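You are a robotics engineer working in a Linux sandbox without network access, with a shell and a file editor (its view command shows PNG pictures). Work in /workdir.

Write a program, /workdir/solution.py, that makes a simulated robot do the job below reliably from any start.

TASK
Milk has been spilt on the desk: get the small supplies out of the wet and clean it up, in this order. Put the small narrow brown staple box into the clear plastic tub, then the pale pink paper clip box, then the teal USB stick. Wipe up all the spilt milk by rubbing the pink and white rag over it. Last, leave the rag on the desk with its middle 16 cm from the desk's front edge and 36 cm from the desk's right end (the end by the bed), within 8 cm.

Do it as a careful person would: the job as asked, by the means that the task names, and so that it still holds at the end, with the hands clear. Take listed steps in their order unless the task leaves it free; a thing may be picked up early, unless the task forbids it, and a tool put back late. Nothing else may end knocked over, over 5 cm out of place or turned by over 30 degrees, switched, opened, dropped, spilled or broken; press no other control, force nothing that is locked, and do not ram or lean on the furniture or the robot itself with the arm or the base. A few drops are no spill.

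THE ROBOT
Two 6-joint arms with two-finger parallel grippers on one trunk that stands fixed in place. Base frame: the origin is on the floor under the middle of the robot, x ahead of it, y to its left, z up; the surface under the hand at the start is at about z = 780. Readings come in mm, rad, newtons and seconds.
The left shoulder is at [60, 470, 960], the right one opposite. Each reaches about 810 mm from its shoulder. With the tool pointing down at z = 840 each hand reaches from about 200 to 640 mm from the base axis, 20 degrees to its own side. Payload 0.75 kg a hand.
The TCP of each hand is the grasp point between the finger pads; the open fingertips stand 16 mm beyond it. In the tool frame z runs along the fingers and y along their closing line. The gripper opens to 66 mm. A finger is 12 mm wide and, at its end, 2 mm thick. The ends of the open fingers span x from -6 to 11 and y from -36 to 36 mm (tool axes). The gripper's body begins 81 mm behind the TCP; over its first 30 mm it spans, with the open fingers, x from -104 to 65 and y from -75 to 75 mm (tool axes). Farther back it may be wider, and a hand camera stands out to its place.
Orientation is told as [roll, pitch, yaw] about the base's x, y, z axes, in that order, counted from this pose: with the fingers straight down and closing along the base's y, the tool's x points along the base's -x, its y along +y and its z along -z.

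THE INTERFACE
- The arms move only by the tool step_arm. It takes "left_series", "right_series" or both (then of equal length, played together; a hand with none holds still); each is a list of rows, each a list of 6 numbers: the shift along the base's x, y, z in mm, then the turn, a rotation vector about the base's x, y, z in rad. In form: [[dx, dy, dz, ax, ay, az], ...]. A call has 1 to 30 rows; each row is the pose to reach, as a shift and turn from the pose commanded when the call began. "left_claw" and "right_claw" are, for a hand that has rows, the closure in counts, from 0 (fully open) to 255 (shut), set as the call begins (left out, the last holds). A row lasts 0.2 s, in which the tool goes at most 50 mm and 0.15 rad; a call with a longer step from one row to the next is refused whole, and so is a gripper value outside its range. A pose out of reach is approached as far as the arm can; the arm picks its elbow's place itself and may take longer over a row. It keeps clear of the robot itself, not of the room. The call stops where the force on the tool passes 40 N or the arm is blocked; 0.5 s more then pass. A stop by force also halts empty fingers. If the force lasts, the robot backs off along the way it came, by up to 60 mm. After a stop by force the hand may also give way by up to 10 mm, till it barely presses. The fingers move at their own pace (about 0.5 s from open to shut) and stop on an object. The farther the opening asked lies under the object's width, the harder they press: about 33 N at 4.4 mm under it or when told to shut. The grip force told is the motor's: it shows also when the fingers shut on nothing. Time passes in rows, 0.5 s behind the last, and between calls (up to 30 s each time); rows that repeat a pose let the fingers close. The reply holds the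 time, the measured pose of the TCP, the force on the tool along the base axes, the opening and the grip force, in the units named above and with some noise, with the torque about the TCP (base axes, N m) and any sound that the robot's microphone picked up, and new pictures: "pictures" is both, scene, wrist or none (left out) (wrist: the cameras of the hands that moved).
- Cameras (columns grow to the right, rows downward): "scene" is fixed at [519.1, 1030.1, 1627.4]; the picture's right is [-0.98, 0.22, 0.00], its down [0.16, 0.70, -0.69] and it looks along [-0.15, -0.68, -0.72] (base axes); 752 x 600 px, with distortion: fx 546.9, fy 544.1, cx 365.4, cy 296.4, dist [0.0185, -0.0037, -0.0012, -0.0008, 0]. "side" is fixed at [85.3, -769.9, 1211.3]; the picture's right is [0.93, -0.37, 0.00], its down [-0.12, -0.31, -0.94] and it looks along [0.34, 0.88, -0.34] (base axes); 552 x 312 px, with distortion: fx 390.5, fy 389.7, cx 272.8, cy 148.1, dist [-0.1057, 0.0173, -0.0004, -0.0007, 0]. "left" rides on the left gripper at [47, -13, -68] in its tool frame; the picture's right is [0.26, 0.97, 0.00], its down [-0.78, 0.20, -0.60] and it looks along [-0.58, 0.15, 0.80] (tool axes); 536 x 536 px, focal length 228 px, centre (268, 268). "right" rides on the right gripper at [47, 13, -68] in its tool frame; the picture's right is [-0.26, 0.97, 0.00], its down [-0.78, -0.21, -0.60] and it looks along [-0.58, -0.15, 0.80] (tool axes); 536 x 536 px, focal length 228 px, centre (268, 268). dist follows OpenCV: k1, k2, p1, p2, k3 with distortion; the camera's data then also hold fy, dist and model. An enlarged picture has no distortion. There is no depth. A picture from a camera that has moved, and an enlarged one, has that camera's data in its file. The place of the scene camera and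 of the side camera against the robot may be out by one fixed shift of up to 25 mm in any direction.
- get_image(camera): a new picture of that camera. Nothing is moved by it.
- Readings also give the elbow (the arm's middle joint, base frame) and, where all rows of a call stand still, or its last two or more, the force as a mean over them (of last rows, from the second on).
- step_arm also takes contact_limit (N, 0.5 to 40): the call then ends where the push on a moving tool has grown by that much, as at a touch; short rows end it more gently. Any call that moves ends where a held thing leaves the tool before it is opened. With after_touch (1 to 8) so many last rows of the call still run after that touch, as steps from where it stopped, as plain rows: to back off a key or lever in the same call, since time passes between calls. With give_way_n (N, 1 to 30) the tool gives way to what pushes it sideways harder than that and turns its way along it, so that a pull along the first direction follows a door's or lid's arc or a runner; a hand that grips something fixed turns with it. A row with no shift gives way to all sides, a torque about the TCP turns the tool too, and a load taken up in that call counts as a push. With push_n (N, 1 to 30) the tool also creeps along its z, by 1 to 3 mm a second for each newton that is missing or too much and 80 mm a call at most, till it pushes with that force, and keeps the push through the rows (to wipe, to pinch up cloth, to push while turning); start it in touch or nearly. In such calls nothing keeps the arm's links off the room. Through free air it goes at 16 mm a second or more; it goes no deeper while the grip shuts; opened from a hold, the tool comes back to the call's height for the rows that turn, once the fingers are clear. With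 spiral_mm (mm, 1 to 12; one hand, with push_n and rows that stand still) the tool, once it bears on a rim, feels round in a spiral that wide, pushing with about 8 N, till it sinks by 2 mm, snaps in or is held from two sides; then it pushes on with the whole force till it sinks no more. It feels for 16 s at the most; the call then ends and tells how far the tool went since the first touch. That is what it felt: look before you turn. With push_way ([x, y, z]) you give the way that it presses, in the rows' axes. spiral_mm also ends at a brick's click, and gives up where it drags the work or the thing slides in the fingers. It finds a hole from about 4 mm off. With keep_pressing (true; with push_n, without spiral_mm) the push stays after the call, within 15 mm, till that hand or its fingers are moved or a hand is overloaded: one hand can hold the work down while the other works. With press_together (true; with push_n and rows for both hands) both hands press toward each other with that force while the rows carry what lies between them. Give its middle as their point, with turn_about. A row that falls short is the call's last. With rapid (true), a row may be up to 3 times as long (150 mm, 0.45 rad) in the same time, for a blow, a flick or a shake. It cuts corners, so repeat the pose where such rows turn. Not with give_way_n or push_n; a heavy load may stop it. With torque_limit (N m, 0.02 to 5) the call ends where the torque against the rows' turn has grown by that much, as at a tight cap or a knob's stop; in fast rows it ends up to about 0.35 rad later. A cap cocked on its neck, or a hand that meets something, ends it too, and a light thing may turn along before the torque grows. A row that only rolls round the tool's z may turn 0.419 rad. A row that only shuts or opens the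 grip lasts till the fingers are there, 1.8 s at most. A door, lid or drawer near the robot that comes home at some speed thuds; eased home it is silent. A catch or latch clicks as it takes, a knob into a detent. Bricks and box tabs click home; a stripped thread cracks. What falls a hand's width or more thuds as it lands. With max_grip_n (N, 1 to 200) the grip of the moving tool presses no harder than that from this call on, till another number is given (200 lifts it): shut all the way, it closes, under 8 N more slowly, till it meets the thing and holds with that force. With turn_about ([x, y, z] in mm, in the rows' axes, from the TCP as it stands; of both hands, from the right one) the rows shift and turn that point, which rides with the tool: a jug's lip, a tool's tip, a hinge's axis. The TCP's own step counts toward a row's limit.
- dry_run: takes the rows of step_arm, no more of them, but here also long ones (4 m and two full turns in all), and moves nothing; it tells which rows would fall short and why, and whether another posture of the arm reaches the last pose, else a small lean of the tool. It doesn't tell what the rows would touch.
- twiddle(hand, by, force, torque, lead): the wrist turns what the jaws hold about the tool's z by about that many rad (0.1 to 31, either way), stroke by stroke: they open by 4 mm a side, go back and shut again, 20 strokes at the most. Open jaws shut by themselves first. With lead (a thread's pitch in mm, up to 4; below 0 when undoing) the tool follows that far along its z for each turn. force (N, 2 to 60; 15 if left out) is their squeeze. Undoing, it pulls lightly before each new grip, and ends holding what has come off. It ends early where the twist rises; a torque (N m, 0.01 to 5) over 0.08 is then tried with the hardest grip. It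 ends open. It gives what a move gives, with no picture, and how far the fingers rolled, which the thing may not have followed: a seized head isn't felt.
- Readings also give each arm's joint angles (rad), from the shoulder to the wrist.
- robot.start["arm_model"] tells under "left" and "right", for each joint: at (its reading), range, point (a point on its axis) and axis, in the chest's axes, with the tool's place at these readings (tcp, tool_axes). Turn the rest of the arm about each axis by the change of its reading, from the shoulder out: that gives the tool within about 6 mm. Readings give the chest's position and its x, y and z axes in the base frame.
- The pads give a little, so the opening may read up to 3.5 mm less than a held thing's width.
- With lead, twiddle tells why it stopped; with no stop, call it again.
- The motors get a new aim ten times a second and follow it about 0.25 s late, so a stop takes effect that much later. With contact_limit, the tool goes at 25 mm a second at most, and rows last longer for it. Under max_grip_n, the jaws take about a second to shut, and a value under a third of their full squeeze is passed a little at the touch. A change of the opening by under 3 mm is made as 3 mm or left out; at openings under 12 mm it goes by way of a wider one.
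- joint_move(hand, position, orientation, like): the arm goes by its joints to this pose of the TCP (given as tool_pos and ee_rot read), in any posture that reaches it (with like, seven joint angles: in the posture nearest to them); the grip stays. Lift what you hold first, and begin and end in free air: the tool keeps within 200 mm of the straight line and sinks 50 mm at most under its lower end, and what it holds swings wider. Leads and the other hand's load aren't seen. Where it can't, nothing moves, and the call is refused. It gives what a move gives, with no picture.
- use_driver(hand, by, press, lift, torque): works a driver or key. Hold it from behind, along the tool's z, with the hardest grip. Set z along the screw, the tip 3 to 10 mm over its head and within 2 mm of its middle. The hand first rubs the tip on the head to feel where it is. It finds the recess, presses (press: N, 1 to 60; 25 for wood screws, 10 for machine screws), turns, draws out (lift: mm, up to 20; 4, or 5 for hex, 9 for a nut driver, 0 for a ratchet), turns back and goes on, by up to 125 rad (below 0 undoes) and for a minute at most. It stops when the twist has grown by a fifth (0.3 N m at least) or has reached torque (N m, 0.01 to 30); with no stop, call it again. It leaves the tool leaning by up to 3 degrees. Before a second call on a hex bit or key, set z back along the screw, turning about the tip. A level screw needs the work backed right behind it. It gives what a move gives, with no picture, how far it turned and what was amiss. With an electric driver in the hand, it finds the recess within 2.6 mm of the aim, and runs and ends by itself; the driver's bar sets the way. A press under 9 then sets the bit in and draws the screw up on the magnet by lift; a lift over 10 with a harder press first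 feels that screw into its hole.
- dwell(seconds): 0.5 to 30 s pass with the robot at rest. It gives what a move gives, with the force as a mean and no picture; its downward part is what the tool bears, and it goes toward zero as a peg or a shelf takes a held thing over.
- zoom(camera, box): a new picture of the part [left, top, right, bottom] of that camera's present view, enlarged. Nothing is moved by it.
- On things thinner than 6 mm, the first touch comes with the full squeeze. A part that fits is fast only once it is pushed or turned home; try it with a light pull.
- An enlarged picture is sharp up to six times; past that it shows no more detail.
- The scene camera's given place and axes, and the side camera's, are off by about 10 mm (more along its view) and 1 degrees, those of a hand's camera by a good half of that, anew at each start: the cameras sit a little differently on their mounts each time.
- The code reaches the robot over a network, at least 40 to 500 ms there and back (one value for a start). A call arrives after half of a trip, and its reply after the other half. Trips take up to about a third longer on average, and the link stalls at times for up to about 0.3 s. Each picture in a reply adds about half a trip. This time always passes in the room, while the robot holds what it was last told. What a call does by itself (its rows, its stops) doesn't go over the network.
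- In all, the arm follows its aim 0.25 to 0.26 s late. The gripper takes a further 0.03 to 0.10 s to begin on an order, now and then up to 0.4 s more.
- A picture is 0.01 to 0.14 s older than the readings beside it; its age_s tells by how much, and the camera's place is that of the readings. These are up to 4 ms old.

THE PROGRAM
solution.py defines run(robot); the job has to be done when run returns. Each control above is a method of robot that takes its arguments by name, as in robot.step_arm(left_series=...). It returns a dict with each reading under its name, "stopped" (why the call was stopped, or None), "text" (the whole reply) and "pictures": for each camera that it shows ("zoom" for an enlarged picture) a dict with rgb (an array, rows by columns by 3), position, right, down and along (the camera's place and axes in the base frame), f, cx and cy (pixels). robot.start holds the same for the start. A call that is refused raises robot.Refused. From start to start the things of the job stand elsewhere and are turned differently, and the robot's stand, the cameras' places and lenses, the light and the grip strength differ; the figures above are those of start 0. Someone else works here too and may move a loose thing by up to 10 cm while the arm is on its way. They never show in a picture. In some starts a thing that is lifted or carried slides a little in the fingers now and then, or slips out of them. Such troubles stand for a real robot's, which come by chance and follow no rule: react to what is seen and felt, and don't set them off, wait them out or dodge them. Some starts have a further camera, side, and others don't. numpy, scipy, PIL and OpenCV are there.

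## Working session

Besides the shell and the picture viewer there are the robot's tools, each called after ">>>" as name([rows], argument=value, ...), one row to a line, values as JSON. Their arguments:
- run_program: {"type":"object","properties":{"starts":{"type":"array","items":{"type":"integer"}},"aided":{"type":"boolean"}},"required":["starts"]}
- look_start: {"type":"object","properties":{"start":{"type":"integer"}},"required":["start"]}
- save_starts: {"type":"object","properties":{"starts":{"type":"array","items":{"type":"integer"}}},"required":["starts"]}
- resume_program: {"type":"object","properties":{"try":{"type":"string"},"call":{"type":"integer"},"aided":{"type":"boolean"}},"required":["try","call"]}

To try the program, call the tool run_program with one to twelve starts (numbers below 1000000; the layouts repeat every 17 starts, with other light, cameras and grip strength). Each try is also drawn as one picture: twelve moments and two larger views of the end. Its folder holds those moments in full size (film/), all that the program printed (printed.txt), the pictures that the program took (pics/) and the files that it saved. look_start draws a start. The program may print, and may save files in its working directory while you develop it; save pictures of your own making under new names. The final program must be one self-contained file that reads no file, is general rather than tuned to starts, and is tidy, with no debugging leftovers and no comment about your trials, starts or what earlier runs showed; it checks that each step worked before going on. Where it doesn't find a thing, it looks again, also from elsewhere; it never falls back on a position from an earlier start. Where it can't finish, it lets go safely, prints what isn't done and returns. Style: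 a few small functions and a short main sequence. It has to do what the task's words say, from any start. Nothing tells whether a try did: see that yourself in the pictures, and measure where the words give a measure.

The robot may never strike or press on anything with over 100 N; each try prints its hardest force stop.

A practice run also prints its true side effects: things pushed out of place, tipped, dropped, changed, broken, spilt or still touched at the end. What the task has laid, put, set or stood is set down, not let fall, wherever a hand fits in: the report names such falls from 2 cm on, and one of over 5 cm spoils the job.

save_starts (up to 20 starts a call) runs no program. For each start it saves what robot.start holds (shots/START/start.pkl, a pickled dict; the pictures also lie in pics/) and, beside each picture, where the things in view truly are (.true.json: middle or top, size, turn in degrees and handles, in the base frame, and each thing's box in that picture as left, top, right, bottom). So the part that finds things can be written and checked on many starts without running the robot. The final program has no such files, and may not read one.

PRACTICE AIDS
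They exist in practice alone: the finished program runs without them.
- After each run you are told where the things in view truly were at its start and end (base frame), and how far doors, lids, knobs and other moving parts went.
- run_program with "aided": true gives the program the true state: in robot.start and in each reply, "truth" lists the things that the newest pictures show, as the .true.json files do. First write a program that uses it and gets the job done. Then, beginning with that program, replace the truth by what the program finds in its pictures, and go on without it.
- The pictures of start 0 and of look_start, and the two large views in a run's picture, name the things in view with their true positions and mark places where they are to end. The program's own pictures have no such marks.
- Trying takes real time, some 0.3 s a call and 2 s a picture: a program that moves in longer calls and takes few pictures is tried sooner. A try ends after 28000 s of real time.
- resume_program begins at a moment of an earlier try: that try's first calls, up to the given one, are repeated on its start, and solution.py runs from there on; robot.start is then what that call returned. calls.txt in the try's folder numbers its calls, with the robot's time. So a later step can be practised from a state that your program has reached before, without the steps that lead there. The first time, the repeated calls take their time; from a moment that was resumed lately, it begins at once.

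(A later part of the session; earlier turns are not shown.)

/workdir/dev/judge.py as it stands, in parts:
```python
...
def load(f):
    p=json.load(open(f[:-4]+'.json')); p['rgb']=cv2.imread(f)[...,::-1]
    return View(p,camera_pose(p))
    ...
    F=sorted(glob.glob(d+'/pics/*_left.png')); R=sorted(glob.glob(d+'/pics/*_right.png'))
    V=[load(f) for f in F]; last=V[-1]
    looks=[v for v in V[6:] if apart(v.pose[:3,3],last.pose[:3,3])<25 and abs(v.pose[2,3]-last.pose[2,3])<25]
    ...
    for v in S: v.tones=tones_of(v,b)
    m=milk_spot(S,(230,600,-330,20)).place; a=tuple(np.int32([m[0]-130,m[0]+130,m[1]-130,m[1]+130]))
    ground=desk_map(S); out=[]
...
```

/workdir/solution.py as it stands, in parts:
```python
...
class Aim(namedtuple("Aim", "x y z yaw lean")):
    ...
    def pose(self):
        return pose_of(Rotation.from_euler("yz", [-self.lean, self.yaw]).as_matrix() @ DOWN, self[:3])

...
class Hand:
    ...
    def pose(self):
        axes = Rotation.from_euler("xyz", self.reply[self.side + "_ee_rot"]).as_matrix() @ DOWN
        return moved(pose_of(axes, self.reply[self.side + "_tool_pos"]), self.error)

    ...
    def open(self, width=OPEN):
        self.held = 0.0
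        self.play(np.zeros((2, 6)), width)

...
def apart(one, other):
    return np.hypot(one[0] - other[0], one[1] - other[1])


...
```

```bash
cd /workdir && cat solution.py
```

```text
"""Puts the small supplies into the tub, wipes up the milk with the rag, and leaves the rag in its place.

The hands' cameras do all the looking. Their first views make a map of the desk cloth's pattern, and every
later view is registered on that map, which also tells where the soft arm has truly brought the hand.
"""
import itertools
from collections import namedtuple
from contextlib import suppress

import cv2
import numpy as np
from scipy.ndimage import map_coordinates
from scipy.optimize import least_squares, minimize
from scipy.spatial.transform import Rotation

DESK = 780.0                            # height of the desk top; all lengths are in mm
AREA = (170, 730, -520, 640)            # x and y limits of the part of the desk that is mapped
STRIP = (230, 530, -380, 500)           # the part of it that is mostly bare cloth
DOWN = np.diag([-1.0, 1.0, -1.0])       # tool axes with the fingers straight down
OPEN = 66.0                             # the fingers' widest opening
DOUBT = np.repeat([8.0, 0.05], 3)       # how far a camera may be from where it is read, in mm and rad


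# ---------------------------------------------------------------- poses and pictures

def pose_of(axes, place):
    pose = np.eye(4)
    pose[:3, :3], pose[:3, 3] = axes, place
    return pose


def moved(pose, step):
    """The pose after a shift and a turn about its own origin, both in base axes."""
    return pose_of(Rotation.from_rotvec(step[3:]).as_matrix() @ pose[:3, :3], pose[:3, 3] + step[:3])


def step_between(start, end):
    turn = Rotation.from_matrix(end[:3, :3] @ start[:3, :3].T).as_rotvec()
    return np.r_[end[:3, 3] - start[:3, 3], turn]


def blur(image, sigma):
    return cv2.GaussianBlur(image, (0, 0), sigma)


def sample(image, pixels):
    return map_coordinates(image, [pixels[..., 1], pixels[..., 0]], order=1, mode="nearest")


def disc(radius):
    return cv2.getStructuringElement(cv2.MORPH_ELLIPSE, (2 * radius + 1,) * 2)


def grown(mask, size):
    """The mask widened by size pixels, or narrowed if size is negative."""
    return (cv2.dilate if size > 0 else cv2.erode)(mask.astype(np.uint8), disc(abs(size))) > 0


def camera_pose(picture):
    axes = np.column_stack([picture["right"], picture["down"], picture["along"]])
    return pose_of(Rotation.from_matrix(axes).as_matrix(), picture["position"])


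class View:
    """A picture, its camera's pose, and the mask of the pixels that no finger hides."""

    def __init__(self, picture, pose):
        self.lens = np.array([[picture["f"], 0, picture["cx"] - 0.5],
                              [0, picture["f"], picture["cy"] - 0.5], [0, 0, 1]])
        self.rgb, self.pose, self.tones = picture["rgb"].astype(np.float32), pose, None
        self.free = np.zeros(self.rgb.shape[:2], np.uint8)
        self.free[2:-2, 2:-2] = 1

    def project(self, points):
        seen = (points - self.pose[:3, 3]) @ self.pose[:3, :3] @ self.lens.T
        return seen[..., :2] / np.maximum(seen[..., 2:], 1e-3)

    def rays(self, places):
        """Directions, in the camera's own axes, of places (x, y) on the desk."""
        seen = (np.c_[places, np.full(len(places), DESK)] - self.pose[:3, 3]) @ self.pose[:3, :3]
        return seen / np.linalg.norm(seen, axis=1, keepdims=True)

    def plan(self, height=0.0, area=AREA, cell=1.0, image=None):
        """The picture laid out on the level plane this high over the desk (rows along x), and where it is valid."""
        grid = np.array([[0, cell, area[0]], [cell, 0, area[2]], [0, 0, DESK + height]])
        grid[:, 2] -= self.pose[:3, 3]
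        warp = self.lens @ self.pose[:3, :3].T @ grid
        size = (int((area[3] - area[2]) / cell), int((area[1] - area[0]) / cell))
        image = self.rgb if image is None else image
        flat = cv2.warpPerspective(image, warp, size, flags=cv2.WARP_INVERSE_MAP | cv2.INTER_LINEAR)
        valid = cv2.warpPerspective(self.free, warp, size, flags=cv2.WARP_INVERSE_MAP | cv2.INTER_NEAREST)
        rows, cols = np.ogrid[:size[1], :size[0]]
        depth = warp[2, 0] * cols + warp[2, 1] * rows + warp[2, 2]
        lift = self.pose[2, 3] - DESK - height
        return flat, (valid > 0) & (depth > 0) & (depth < 2.5 * lift)


# ---------------------------------------------------------------- registering pictures on the desk's pattern

def matches(one, other, reach, patch, cell):
    """Places where the same bit of desk pattern lies in two plans, up to reach apart."""
    (a, a_valid), (b, b_valid) = one, other
    half, span = int(patch / cell / 2), int(reach / cell)
    inner = cv2.erode((a_valid & b_valid).astype(np.uint8), np.ones((2 * half + 1,) * 2), borderValue=0)
    corners = cv2.goodFeaturesToTrack(a, 120, 0.01, half * 0.7, mask=inner, blockSize=half)
    b = cv2.copyMakeBorder(b, span, span, span, span, cv2.BORDER_CONSTANT)
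    pairs = []
    for col, row in [] if corners is None else corners[:, 0].astype(int):
        window = b[row - half:row + half + 2 * span + 1, col - half:col + half + 2 * span + 1]
        bit = a[row - half:row + half + 1, col - half:col + half + 1]
        fit = cv2.matchTemplate(window, bit, cv2.TM_CCOEFF_NORMED)
        _, best, _, (j, i) = cv2.minMaxLoc(fit)
        if best > 0.75 and 0 < i < 2 * span and 0 < j < 2 * span:
            lines = np.array([fit[i - 1:i + 2, j], fit[i, j - 1:j + 2]])
            peak = (lines[:, 2] - lines[:, 0]) / (2 * (2 * best - lines[:, 0] - lines[:, 2]) + 1e-6)
            pairs.append([(row, col), np.array([row + i - span, col + j - span]) + peak])
    if len(pairs) < 8:
        return None
    pairs = np.array(pairs) * cell + (AREA[0], AREA[2])
    _, agree = cv2.findHomography(pairs[:, 0], pairs[:, 1], cv2.RANSAC, 1.5 * cell)
    return pairs[agree[:, 0] > 0] if agree is not None and agree.sum() >= 8 else None


def adjust(views, priors, links):
    """Moves the views' poses so that linked rays meet on the desk."""
    def misfit(steps):
        steps = steps.reshape(-1, 6)
        poses = {view: moved(prior, step * DOUBT) for view, prior, step in zip(views, priors, steps)}
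        errors = [steps.ravel()]
        for a, b, a_rays, b_rays, distance in links:
            at, bt = poses.get(a, a.pose), poses.get(b, b.pose)
            rays = b_rays @ bt[:3, :3].T
            seen = (bt[:3, 3] + rays * (DESK - bt[2, 3]) / rays[:, 2:] - at[:3, 3]) @ at[:3, :3]
            errors.append(((seen / np.linalg.norm(seen, axis=1, keepdims=True) - a_rays) * distance).ravel())
        return np.concatenate(errors)

    guess = np.ravel([step_between(prior, view.pose) / DOUBT for view, prior in zip(views, priors)])
    steps = least_squares(misfit, guess, loss="soft_l1", max_nfev=25).x.reshape(-1, 6)
    for view, prior, step in zip(views, priors, steps):
        view.pose = moved(prior, step * DOUBT)


def register(views, fixed=(), reach=70):
    """Corrects the views' poses against each other and the fixed views. Returns the number of matches."""
    priors = [view.pose for view in views]
    for reach, patch, cell in ((reach, 44, 2), (8, 32, 1)):
        plans = {view: view.plan(cell=cell, image=blur(view.rgb[..., 1], 0.8)) for view in (*views, *fixed)}
        links = []
        for a, b in (*itertools.combinations(views, 2), *itertools.product(views, fixed)):
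            pairs = matches(plans[a], plans[b], reach, patch, cell)
            if pairs is not None:
                links.append((a, b, a.rays(pairs[:, 0]), b.rays(pairs[:, 1]), a.pose[2, 3] - DESK))
        if links:
            adjust(views, priors, links)
    return sum(len(link[2]) for link in links)


def desk_map(views):
    """The median of the views' plans, as the picture of a camera high above the desk."""
    plans = [view.plan(image=view.rgb[..., 1]) for view in views]
    stack = np.sort([np.where(valid, flat / np.median(flat[valid]), np.inf) for flat, valid in plans], axis=0)
    count = np.isfinite(stack).sum(axis=0)
    middle = sum(np.take_along_axis(stack, np.maximum(k, 0)[None], 0)[0] for k in ((count - 1) // 2, count // 2))
    grey = np.where(count > 0, 40 * middle, 0)
    view = View({"rgb": np.dstack([grey] * 3), "f": 1000.0, "cx": 0.5, "cy": 0.5},
                pose_of([[0, 1, 0], [1, 0, 0], [0, 0, -1]], (AREA[0], AREA[2], DESK + 1000)))
    view.free &= count > 0
    return view


# ---------------------------------------------------------------- the fingers in the hand's picture

def finger_edges(side, width):
    """Outer edge, tip and inner edge of a finger as its camera sees it, in the tool frame."""
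    near, far = np.array([7.3, side * width / 2, 16]), np.array([-1.8, side * width / 2, 16])
    return np.array([near + (5.8, side * 9.4, -25), near, far, far + (-8.4, 0, -40)])


def fit_mount(pictures, mount):
    """The camera's true pose in the tool frame, from where the open fingers lie in its pictures."""
    view = View(pictures[0], mount)
    backdrop = np.max([blur(picture["rgb"] @ np.float32([2, 0, -1]), 0.8) for picture in pictures], axis=0)
    backdrop = blur(np.log(np.clip(backdrop, 25, 160)), 1.0)
    along = np.linspace(0.05, 0.95, 16)[:, None, None]

    def contrast(shift, gap):
        view.pose = moved(mount, np.r_[shift, 0, 0, 0])
        total = 0.0
        for side in (-1, 1):
            corners = view.project(finger_edges(side, OPEN))
            edges = np.diff(corners, axis=0)
            out = -side * gap * edges[:, ::-1] * (1, -1) / np.linalg.norm(edges, axis=1, keepdims=True)
            points = corners[:-1] + along * edges
            total += np.mean(sample(backdrop, points + out) - sample(backdrop, points - out))
        return -total

    shift = min(itertools.product(range(-16, 17, 4), repeat=3), key=lambda shift: contrast(shift, 9))
    for gap in (8, 4, 2):
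        simplex = shift + np.vstack([np.zeros(3), np.eye(3) * gap / 2])
        shift = minimize(contrast, shift, (gap,), "Nelder-Mead", options={"initial_simplex": simplex, "xatol": 0.05}).x
    return moved(mount, np.r_[shift, 0, 0, 0])


def hidden_by_hand(picture, mount, width):
    """The pixels of a hand's picture that its fingers cover, or what they hold when not open."""
    eye = View(picture, mount)
    hidden = np.zeros_like(eye.free)
    for side in (-1, 1):
        outer, near, far, inner = eye.project(finger_edges(side, width))
        outline = [near + 10 * (outer - near), near, far, far + 10 * (inner - far)]
        cv2.fillPoly(hidden, [np.int32(outline + [(outline[0][0], outline[3][1])])], 1)
    if width < OPEN - 5:
        held = eye.project(np.array(list(itertools.product((-36, 36), (-width / 2 - 2, width / 2 + 2), (-4, 28)))))
        cv2.fillPoly(hidden, [cv2.convexHull(np.int32(held))], 1)
    return grown(hidden, 6)


# ---------------------------------------------------------------- finding things by colour and outline

Tones = namedtuple("Tones", "red yellow light ink sheen glare")     # red and yellow are zero for the cloth's beige
Thing = namedtuple("Thing", "name colour sizes")                    # sizes: length, width, height as it may lie
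Spot = namedtuple("Spot", "place yaw size score")                   # yaw: the direction of its length


def ramp(value, zero, one):
    return np.clip((value - zero) / (one - zero), 0, 1)


def ratios(rgb):
    logs = np.log(rgb + 4)
    return logs[..., 0] - logs[..., 1], logs[..., 1] - logs[..., 2]


def beige_of(views):
    """The colour ratios of the desk cloth's beige in one camera's views."""
    plans = [view.plan(area=STRIP, image=blur(view.rgb, 1)) for view in views]
    pixels = np.concatenate([flat[valid] for flat, valid in plans])
    red, yellow = ratios(pixels[pixels[:, 1] > np.median(pixels[:, 1])])
    counts = np.histogram2d(red, yellow, 40, [(0.0, 0.4), (0.06, 0.46)])[0]
    return np.unravel_index(blur(counts, 1.5).argmax(), counts.shape) * np.array(0.01) + (0.005, 0.065)


def tones_of(view, beige):
    """What each pixel shows: hue, brightness against the cloth, thin dark lines, thin light lines and glare."""
    rgb = blur(view.rgb, 0.8)
    red, yellow = ratios(rgb)
    tones = Tones(red - np.float32(beige[0]), yellow - np.float32(beige[1]), light=rgb[..., 0],
                  ink=cv2.morphologyEx(np.log(rgb[..., 0] + rgb[..., 1] + 8), cv2.MORPH_BLACKHAT, disc(3)),
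                  sheen=cv2.morphologyEx(np.log(rgb[..., 2] + 8), cv2.MORPH_TOPHAT, disc(3)),
                  glare=ramp(rgb[..., ::2].min(axis=2), 235, 250))
    lit = tones.light[(cloth(tones) > 0.5) & (tones.yellow < 0.5) & (view.free > 0)]
    return tones._replace(light=tones.light / np.float32(np.percentile(lit, 90) if lit.size else 255))


def cloth(t):
    return ramp(t.red, -0.09, -0.04) * ramp(t.yellow + 0.25 * np.minimum(t.red, 0.25), -0.10, -0.04)


def tan(t):
    return (ramp(t.yellow, -0.05, 0.08) * ramp(t.yellow, 0.45, 0.3)
            * ramp(abs(t.red - 0.4 * t.yellow + 0.02), 0.11, 0.06) * ramp(t.light, 0.05, 0.25))


def print_on_tan(t):
    return np.minimum(t.ink, 0.5) * ramp(t.red - 0.4 * t.yellow, 0.10, 0.05) * ramp(t.yellow, -0.10, -0.02)


def pale_pink(t):
    hue = ramp(t.yellow, -0.14, -0.21) * ramp(t.red, -0.10, -0.06) * ramp(t.red, 0.12, 0.05)
    return np.maximum(hue, t.glare) * ramp(t.light, 0.45, 0.9)


def teal(t):
    return ramp(t.red, -0.5, -0.8) * ramp(t.yellow, -0.3, -0.2)


def lilac(t):
    return ramp(t.yellow, -0.04, -0.16) * ramp(t.red, -0.10, -0.05) * ramp(t.red, 0.3, 0.2)


def pink(t):
    return ramp(t.red, 0.15, 0.3) * ramp(t.yellow, -0.25, -0.4) * ramp(t.light, 0.1, 0.3)


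def white(t):
    return ramp(t.yellow + t.red, -0.08, -0.16) * ramp(t.red, -0.32, -0.24) * ramp(t.light, 0.1, 0.3)


def pink_or_white(t):
    return np.maximum(pink(t), white(t))


def milky(t):
    return white(t) * ramp(t.red, -0.05, -0.09) * ramp(t.light, 0.3, 0.5) * ramp(blur(t.ink, 3), 0.03, 0.015)


STAPLES = Thing("staple box", tan, ((62, 15, 26), (62, 26, 15)))
CLIPS = Thing("paper clip box", pale_pink, ((58, 40, 22), (58, 22, 40)))
STICK = Thing("USB stick", teal, ((40, 18, 8),))
TUB = Thing("tub", lilac, ((160, 110, 60),))
RAG = Thing("rag", pink_or_white, ())
MILK = Thing("milk", milky, ())
PRINT = {15: (("Inkwold", 3.05, 31),),  # on the staple box, by the face's width: text, scale and baseline
         26: (("STAPLES", 2.95, -8), ("No. 10 1000", 1.95, 72))}


def evidence(views, colour, height, area, cell=1.0, unseen=0.5):
    """A plan of how much the views show the colour at this height."""
    flats, valids = zip(*(view.plan(height, area, cell, np.float32(colour(view.tones))) for view in views))
    count = np.sum(valids, axis=0)
    return np.float32(np.where(count > 0, np.sum(flats, axis=0, where=valids) / np.maximum(count, 1), unseen))


def patch_axes(size, yaw, cell):
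    """The cells of a small plan, measured along and across a rectangle in its middle."""
    half = int((np.hypot(*size[:2]) / 2 + 12) / cell)
    x, y = np.mgrid[-half:half + 1, -half:half + 1] * cell
    return x * np.cos(yaw) + y * np.sin(yaw), y * np.cos(yaw) - x * np.sin(yaw)


def weighed(plan, weights):
< truncated lines 322-601 >
...------------------------------------------------- what is known of the desk

LOOKOUTS = {"left": ((300, 130, 1070), (440, 170, 1050), (430, 370, 1070), (300, 380, 1070)),
            "right": ((300, -130, 1070), (440, -130, 1050), (500, -330, 1050), (300, -350, 1070))}
SURE = 0.42                             # least score at which a thing counts as seen
ATTEMPTS = 12


class Stuck(Exception):
    """The job can't go on."""


def heading(yaw):
    return np.array([np.cos(yaw), np.sin(yaw)])


def apart(one, other):
    return np.hypot(one[0] - other[0], one[1] - other[1])


class Desk:
    """The two hands, the desk's map, and the spots where the things were last seen."""

    def __init__(self, robot):
        self.left, self.right = self.hands = Hand(robot, "left"), Hand(robot, "right")
        self.views, self.spots, self.in_tub = [], {}, {}
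        self.map = self.corner = self.area = None

    def survey(self):
        """Fits the hands' cameras, and maps the desk from their first views."""
        own = {}
        for hand in self.hands:
            pictures = []
            for place in LOOKOUTS[hand.side]:
                hand.go(Aim(*place, 0, 0), 25)
                pictures.append(hand.picture())
            hand.mount = fit_mount([hand.robot.start["pictures"][hand.side], *pictures], hand.given_mount)
            own[hand] = [hand.view(picture) for picture in pictures]
            self.views += own[hand]
        register(self.views)
        for hand, views in own.items():
            hand.beige = beige_of(views)
            for view in views:
                view.tones = tones_of(view, hand.beige)
        self.map = desk_map(self.views)
        self.corner = desk_corner(self.views)
        self.area = (self.corner[0] - 10, self.corner[0] + 450, self.corner[1], AREA[3])
        self.spots = {thing: locate(thing, self.views, self.area) for thing in (STAPLES, CLIPS, STICK, TUB, RAG, MILK)}

    def around(self, place, half):
        """The part of the desk top near a place."""
        middle = np.clip(np.int32(place[:2]), self.area[::2], self.area[1::2])
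        (x0, y0), (x1, y1) = np.clip([middle - half, middle + half], self.area[::2], self.area[1::2])
        return x0, x1, y0, y1

    def make_way(self, hand):
        """Parks the other hand, unless it holds something."""
        other = self.right if hand is self.left else self.left
        if not other.held:
            other.travel(Aim(*LOOKOUTS[other.side][-1], 0, 0), 40)

    def look_at(self, place, distance=360, yaw=None, hand=None):
        hand = hand or min(self.hands, key=lambda hand: apart(place, hand.shoulder))
        self.make_way(hand)
        hand.travel(hand.vantage(place, distance, yaw), 20)
        return hand.look(self.map)

    def sees(self, thing, view, area, least=SURE):
        """Whether the view shows the thing within the area. If so, its spot is noted."""
        spot = locate(thing, [view], area)
        if spot.score > least:
            self.spots[thing] = spot._replace(yaw=nearest_turn(spot.yaw, self.spots[thing].yaw))
        return spot.score > least

    def expect(self, thing, place):
        self.spots[thing] = self.spots[thing]._replace(place=np.array(place[:2]))

    def search(self, thing):
        """Looks where the thing was, then over the whole desk from near to far. Gives the place looked at last."""
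        last = self.spots[thing].place
        others = [self.corner + (x, y) for x in (80, 200, 320) for y in range(130, 1000, 200)]
        for place in (last, *sorted(others, key=lambda other: apart(other, last))):
            if self.sees(thing, self.look_at(place), self.around(place, 190)):
                return place
        raise Stuck(f"the {thing.name} isn't to be seen")

    def find(self, thing):
        """Searches till the thing is seen from right above."""
        for _ in range(3):
            if apart(self.search(thing), self.spots[thing].place) < 40:
                break
        return self.spots[thing]

    def known(self, thing):
        """The spot where the thing was last seen; it is searched for if it hasn't been seen clearly."""
        return self.spots[thing] if self.spots[thing].score > SURE else self.find(thing)

    def over_tub(self):
        """A view from right above the tub, which is followed if it has moved."""
        for _ in range(3):
            tub = self.spots[TUB]
            view = self.look_at(tub.place, 330, tub.yaw + np.pi / 2, self.left)
            if not self.sees(TUB, view, self.around(tub.place, 220)):
                self.search(TUB)
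            elif apart(tub.place, self.spots[TUB].place) < 20:
                break
        return view

    def look_into_tub(self, *expected):
        """Notes where along the tub its contents lie, with brightness judged against the tub's own floor."""
        view, tub = self.over_tub(), self.spots[TUB]
        floor = np.percentile(view.plan(area=self.around(tub.place, 45), image=view.tones.light)[0], 40)
        view.tones = view.tones._replace(light=0.45 * (view.tones.light / floor) ** 2)
        for thing in (*self.in_tub, *expected):
            spot = locate(thing, [view], self.around(tub.place, 110))
            offset = np.array([heading(tub.yaw), heading(tub.yaw + np.pi / 2)]) @ (spot.place - tub.place)
            if spot.score > SURE and np.all(abs(offset) < np.array(tub.size[:2]) / 2):
                self.in_tub[thing] = offset[0], abs(heading(spot.yaw - tub.yaw)) @ spot.size[:2] / 2

    def free_slot(self, width):
        """The first place along the tub with room for this width and the fingers, else the roomiest."""
        slots = np.arange(width / 2 - 50, 59 - width / 2)
        room = np.full(len(slots), 13.0)
        for middle, half in self.in_tub.values():
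            room = np.minimum(room, abs(slots - middle) - half - width / 2)
        return self.spots[TUB].place + slots[room.argmax()] * heading(self.spots[TUB].yaw)


# ---------------------------------------------------------------- the supplies

UPRIGHT = (0, 5, 10, 15)                # leans, in degrees, at which the hand fits into the tub


def plan_grasp(desk, spot):
    """A hand, its aim, and whether that grasp serves for the tub or only to bring the thing closer."""
    z = TOUCH + (9 if spot.size[2] > 12 else 4)
    for hand, leans in ((desk.left, UPRIGHT), (desk.right, (20, 25, 30)),
                        (desk.left, (20, 25, 30, 35, 40, 45)), (desk.right, (35, 40, 45))):
        aim = hand.least_lean(*spot.place, z, nearest_turn(spot.yaw, hand.bearing(spot.place)), leans)
        if aim:
            return hand, aim, leans is UPRIGHT
    raise Stuck("it lies out of reach")


def pick_up(desk, thing, hand, aim):
    """Comes down on the thing in steps, looking before each, and lifts it. False if it has moved or isn't held."""
    desk.make_way(hand)
    hand.travel(aim.backed(CARRY))
    for z in (DESK + 80, DESK + 52, aim.z):
        seen = desk.sees(thing, hand.look(desk.map), desk.around(aim, 90), 0.3)
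        spot = desk.spots[thing]
        if not seen or apart(spot.place, aim) > 15:
            return False
        aim = aim._replace(x=spot.place[0], y=spot.place[1], yaw=nearest_turn(spot.yaw, aim.yaw))
        if z > aim.z:
            hand.go(aim.backed(z))
    hand.open(spot.size[1] + 24)
    hand.go(aim, 6, 12)
    if thing is STICK:
        hand.touch()
    if hand.pose[2, 3] > aim.z + 9 or not hand.shut(12, 8):
        return False
    hand.go(aim.backed(CARRY), 10, 25)
    return True


def set_down(hand, aim, above=35):
    """Lowers what the hand holds till it stands, and lets go. False if it stops too far above the aim."""
    hand.go(aim._replace(z=aim.z + 68))
    hand.touch()
    if hand.pose[2, 3] > aim.z + above:
        return False
    hand.open(hand.width + 7)
    return True


def bring_closer(desk, thing, hand):
    """Sets the thing down where the left hand can take it upright, as far as may be from all else."""
    bare = grown(grown(evidence(desk.views, cloth, 0, desk.area) > 0.5, 2), -2)
    room = cv2.distanceTransform(np.uint8(bare), cv2.DIST_L2, 3)[::10, ::10]
    for place in (np.argwhere(room > 0) * 10 + desk.area[::2])[np.argsort(-room[room > 0])]:
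        aim = Aim(*place, CARRY, hand.bearing(place), hand.aim.lean)
        upright = Aim(aim.x + 15, aim.y - 15, CARRY, 0, 0)
        if aim.y < desk.left.shoulder[1] and hand.reaches(aim) and desk.left.reaches(upright):
            break
    hand.travel(aim)
    if not set_down(hand, aim._replace(z=TOUCH + 7)):
        raise Stuck("there is no room to set it down")
    desk.expect(thing, place)


def put_in_tub(desk, thing):
    """Carries the thing over a free slot, sees that the tub is still there, and sets it down."""
    hand = desk.left
    for strict in (True, True, False, False):
        tub, place = desk.spots[TUB], desk.free_slot(hand.held)
        aim = Aim(*place, TOUCH + 10, nearest_turn(tub.yaw + np.pi / 2, hand.bearing(place)), hand.aim.lean)
        hand.travel(aim._replace(z=CARRY))
        seen = locate(TUB, [hand.look(desk.map)], desk.around(tub.place, 220))
        there = seen.score > 0.15 and apart(seen.place, tub.place) < 25
        if (there or not strict) and set_down(hand, aim, 14 if strict else 35):
            desk.expect(thing, place)
            return
        desk.look_into_tub()
    raise Stuck("the way into the tub is blocked")


def stow(desk, thing):
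    """Gets the thing into the tub, taking it anew wherever it has been moved or has slipped to."""
    for _ in range(ATTEMPTS):
        hand, aim, direct = plan_grasp(desk, desk.known(thing))
        try:
            if pick_up(desk, thing, hand, aim):
                put_in_tub(desk, thing) if direct else bring_closer(desk, thing, hand)
        except Slipped:
            desk.expect(thing, hand.pose[:3, 3])
        hand.rise()
        hand.open()
        if apart(desk.spots[thing].place, desk.spots[TUB].place) < 160:
            desk.look_into_tub(thing)
        if thing in desk.in_tub:
            return
        desk.find(thing)
    raise Stuck("it doesn't stay in the hand")


# ---------------------------------------------------------------- the rag

HANG = DESK + 175                       # TCP height at which the rag hangs clear of the desk
RAG_GOAL = (160, 360)                   # from the desk's front edge and from its right end
PASSES = 5


def pinch(desk, hand, place):
    """Comes down on the rag, looking that it still lies there, and pinches it. False if the fingers stay empty."""
    aim = hand.least_lean(*place, TOUCH + 20, hand.bearing(place))
    if aim is None:
        raise Stuck("the rag lies out of reach")
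    desk.make_way(hand)
    hand.travel(aim.backed(CARRY))
    for z in (DESK + 65, aim.z):
        under = evidence([hand.look(desk.map)], RAG.colour, 15, desk.around(aim, 30)).mean()
        if under < 0.55:
            return False
        hand.go(aim.backed(z), 6)
    hand.sink()
    return hand.shut(200, 0.8, **PRESS)


def with_rag(desk, work, *arguments):
    """Does the work with the rag in the right hand, taking it up anew whenever it isn't held."""
    hand = desk.right
    for attempt in range(ATTEMPTS):
        try:
            if hand.held or pinch(desk, hand, desk.find(RAG).place + (attempt > 2) * 15 * heading(2.4 * attempt)):
                hand.rise(HANG)
                return work(desk, *arguments)
        except Slipped:
            desk.expect(RAG, hand.pose[:3, 3])
        hand.open()
        hand.rise(HANG)
    raise Stuck("the rag doesn't stay in the hand")


def lower_rag(desk, place, farthest):
    """Brings the rag down on the place, with a lean that also reaches the farthest one."""
    hand = desk.right
    aim = hand.least_lean(*farthest, TOUCH, hand.bearing(place))
    if aim is None:
        raise Stuck("the place for the rag is out of reach")
    aim = aim._replace(x=place[0], y=place[1], z=TOUCH + 15)
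    desk.make_way(hand)
    hand.travel(aim._replace(z=HANG), 15)
    hand.go(aim, 8, 25)
    hand.sink()


def rub(desk, milk, yaw, widen):
    """Rubs to and fro along yaw over the milk's spot, then holds the rag aside. Gives a view of the spot."""
    hand, radius = desk.right, max(milk.size) / 2
    lines = np.linspace(-radius - widen, radius + widen, int((radius + widen) / 9) + 2)
    ends = [milk.place + (-1) ** k * (radius + 30) * heading(yaw) + line * heading(yaw + np.pi / 2)
            for k, line in enumerate(lines)]
    lower_rag(desk, ends[0], max(ends, key=lambda end: apart(end, hand.shoulder)))
    for end in ends[1:]:
        hand.slide(end)
    hand.rise(HANG)
    hand.travel(Aim(milk.place[0], desk.corner[1] + 80, HANG, 0, 0), 20)
    return desk.look_at(milk.place, 400, hand=desk.left)


def changed(before, after):
    """Over how many square millimetres the hue differs between two plans."""
    change = after - before
    return np.sum(abs(blur(np.nan_to_num(change - np.nanmedian(change)), 3)) > 0.04)


def wipe(desk):
    """Rubs crosswise by turns, till no milk is seen and a pass no longer takes a film off the cloth."""
    milk, before = desk.known(MILK), None
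    area = desk.around(milk.place, 100)
    for turn in range(PASSES):
        view = with_rag(desk, rub, milk, turn * np.pi / 2, 15 * min(turn, 1))
        wet = locate(MILK, [view], area).score > 0
        after = evidence([view], lambda tones: tones.red + tones.yellow, 0, area, unseen=np.nan)
        if turn and not wet and changed(before, after) < 300:
            return
        before = after
    if wet:
        raise Stuck("milk is left")


def lay_rag(desk, place):
    lower_rag(desk, place, place)
    desk.right.open()
    desk.right.rise(HANG)
    desk.expect(RAG, place)


def leave_rag(desk):
    goal = desk.corner + RAG_GOAL
    for _ in range(4):
        with_rag(desk, lay_rag, goal)
        if apart(desk.find(RAG).place, goal) < 50:
            return
    raise Stuck("it comes to lie beside its place")


# ---------------------------------------------------------------- the job

def let_go(hand):
    """Lowers what the hand holds onto whatever is under it, and lifts the hand clear."""
    with suppress(Slipped):
        if hand.held:
            hand.touch()
            hand.open(hand.width + 12)
    hand.rise(HANG)


STEPS = (("look over the desk", Desk.survey),
         ("put the staple box into the tub", lambda desk: stow(desk, STAPLES)),
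         ("put the paper clip box into the tub", lambda desk: stow(desk, CLIPS)),
         ("put the USB stick into the tub", lambda desk: stow(desk, STICK)),
         ("wipe up the milk", wipe),
         ("leave the rag in its place", leave_rag))


def run(robot):
    desk = Desk(robot)
    for done, (name, step) in enumerate(STEPS):
        try:
            step(desk)
        except (Stuck, robot.Refused) as trouble:
            print(f"Could not {name}: {trouble}. Not done:", "; ".join(rest for rest, _ in STEPS[done:]))
            break
    for hand in desk.hands:
        let_go(hand)
```

```bash
cd /workdir && sed -i 's/a=tuple(np.int32(\[m\[0\]-130,m\[0\]+130,m\[1\]-130,m\[1\]+130\]))/m=np.int32(m); a=(m[0]-130,m[0]+130,m[1]-130,m[1]+130)/' dev/judge.py && python3 dev/judge.py 020
```

```text
020_start300 film on dark cloth after each pass: 15% 0% 0%
020_start301 film on dark cloth after each pass: 25% 1% 0%
020_start302 film on dark cloth after each pass: 31% 1% 1%
020_start303 film on dark cloth after each pass: 6%
020_start304 film on dark cloth after each pass: 0%
020_start305 film on dark cloth after each pass: 31% 0% 0%
```

View /workdir/view/a.png

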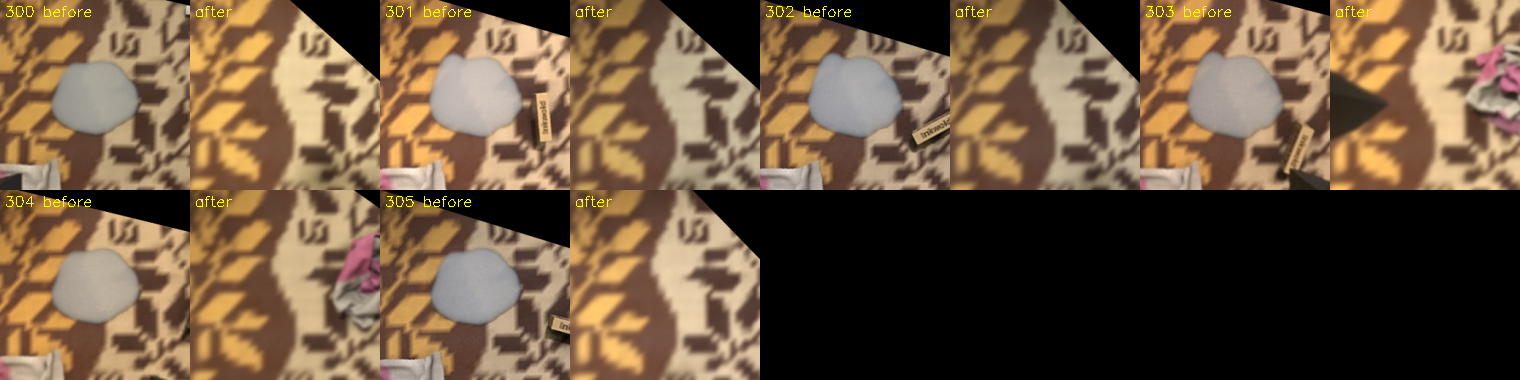

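```bash
cd /workdir && for s in 300 301 302 303 304 305; do echo == $s; wc -l runs/020_start$s/calls.txt; ls runs/020_start$s/pics/*.png | xargs -n1 basename | tr '\n' ' ' | sed 's/.png//g' | cut -c1-2000; echo; done; tail -30 runs/020_start303/calls.txt | cut -c1-220
```

```text
== 300
217 runs/020_start300/calls.txt
000_left 000_right 000_scene 000_side 002_left 004_left 007_left 009_left 011_right 014_right 016_right 018_right 022_right 024_right 027_right 055_left 059_left 065_left 068_left 078_left 093_left 098_left 101_left 103_left 114_left 128_left 130_left 134_left 136_left 149_left 161_left 165_right 167_right 169_right 194_left 220_left 242_left 254_right 

== 301
223 runs/020_start301/calls.txt
000_left 000_right 000_scene 000_side 002_left 004_left 007_left 009_left 011_right 014_right 016_right 019_right 023_right 026_right 034_right 036_right 041_right 043_right 046_right 072_left 074_left 077_left 079_left 081_left 091_left 106_left 109_left 113_left 116_left 126_left 139_left 142_left 145_left 147_left 158_left 173_left 177_right 179_right 181_right 206_left 228_left 249_left 261_right 

== 302
207 runs/020_start302/calls.txt
000_left 000_right 000_scene 000_side 002_left 004_left 006_left 009_left 011_right 013_right 016_right 018_right 022_right 025_right 028_right 052_left 055_left 057_left 059_left 069_left 085_left 087_left 091_left 093_left 102_left 117_left 119_left 125_left 130_left 143_left 155_left 159_right 161_right 163_right 188_left 210_left 231_left 242_right 

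== 303
206 runs/020_start303/calls.txt
000_left 000_right 000_scene 000_side 002_left 004_left 006_left 009_left 011_right 013_right 016_right 018_right 022_left 024_left 027_left 051_left 054_left 057_left 060_left 070_left 084_left 088_left 091_left 093_left 103_left 117_left 121_left 124_left 126_left 138_left 152_left 155_right 158_right 160_right 185_left 208_left 229_left 242_left 

== 304
186 runs/020_start304/calls.txt
000_left 000_right 000_scene 000_side 002_left 004_left 007_left 009_left 011_right 014_right 017_right 019_right 023_left 025_left 029_left 040_left 056_left 059_left 065_left 069_left 081_left 094_left 097_left 100_left 102_left 114_left 129_left 132_right 135_right 138_right 163_left 186_left 209_left 222_left 

== 305
209 runs/020_start305/calls.txt
000_left 000_right 000_scene 000_side 002_left 004_left 006_left 009_left 011_right 013_right 016_right 018_right 022_right 024_right 027_right 055_left 060_left 063_left 066_left 077_left 091_left 095_left 097_left 099_left 109_left 122_left 125_left 128_left 131_left 142_left 156_left 160_right 162_right 165_right 191_left 213_left 234_left 245_right 

177 304.7 s step_arm
178 306.7 s step_arm
179 307.6 s step_arm
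180 310.6 s step_arm
181 313.1 s step_arm
182 315.3 s step_arm
183 317.6 s step_arm
184 319.8 s step_arm
185 322.1 s step_arm
186 324.4 s step_arm
187 326.6 s step_arm
188 328.9 s step_arm
189 331.2 s step_arm
190 332.6 s step_arm
191 333.5 s step_arm
192 335.7 s step_arm
193 338.4 s step_arm
194 338.5 s get_image
195 341.4 s step_arm
196 343.4 s step_arm
197 344.3 s step_arm
198 346.2 s step_arm
199 349.2 s step_arm
200 352.3 s step_arm
201 354.2 s step_arm
202 355.6 s step_arm
203 356.5 s step_arm
204 359.3 s step_arm
205 361.8 s step_arm
206 361.9 s get_image
```

```bash
cd /workdir && python3 - <<'E'
s=open('dev/judge.py').read()
s=s.replace("V=[load(f) for f in F]; last=V[-1]","V=[load(f) for f in F]; last=V[-1] if apart(V[-1].pose[:3,3],V[-2].pose[:3,3])<25 else V[-2]")
open('dev/judge.py','w').write(s)
E
python3 dev/judge.py 020_start303 020_start304; md5sum solution.py
```

```text
020_start303 film on dark cloth after each pass: 17% 0% 0%
020_start304 film on dark cloth after each pass: 21% 1% 2%
21c97f772ae6b60c2bf5c6ad9965002d  solution.py
```

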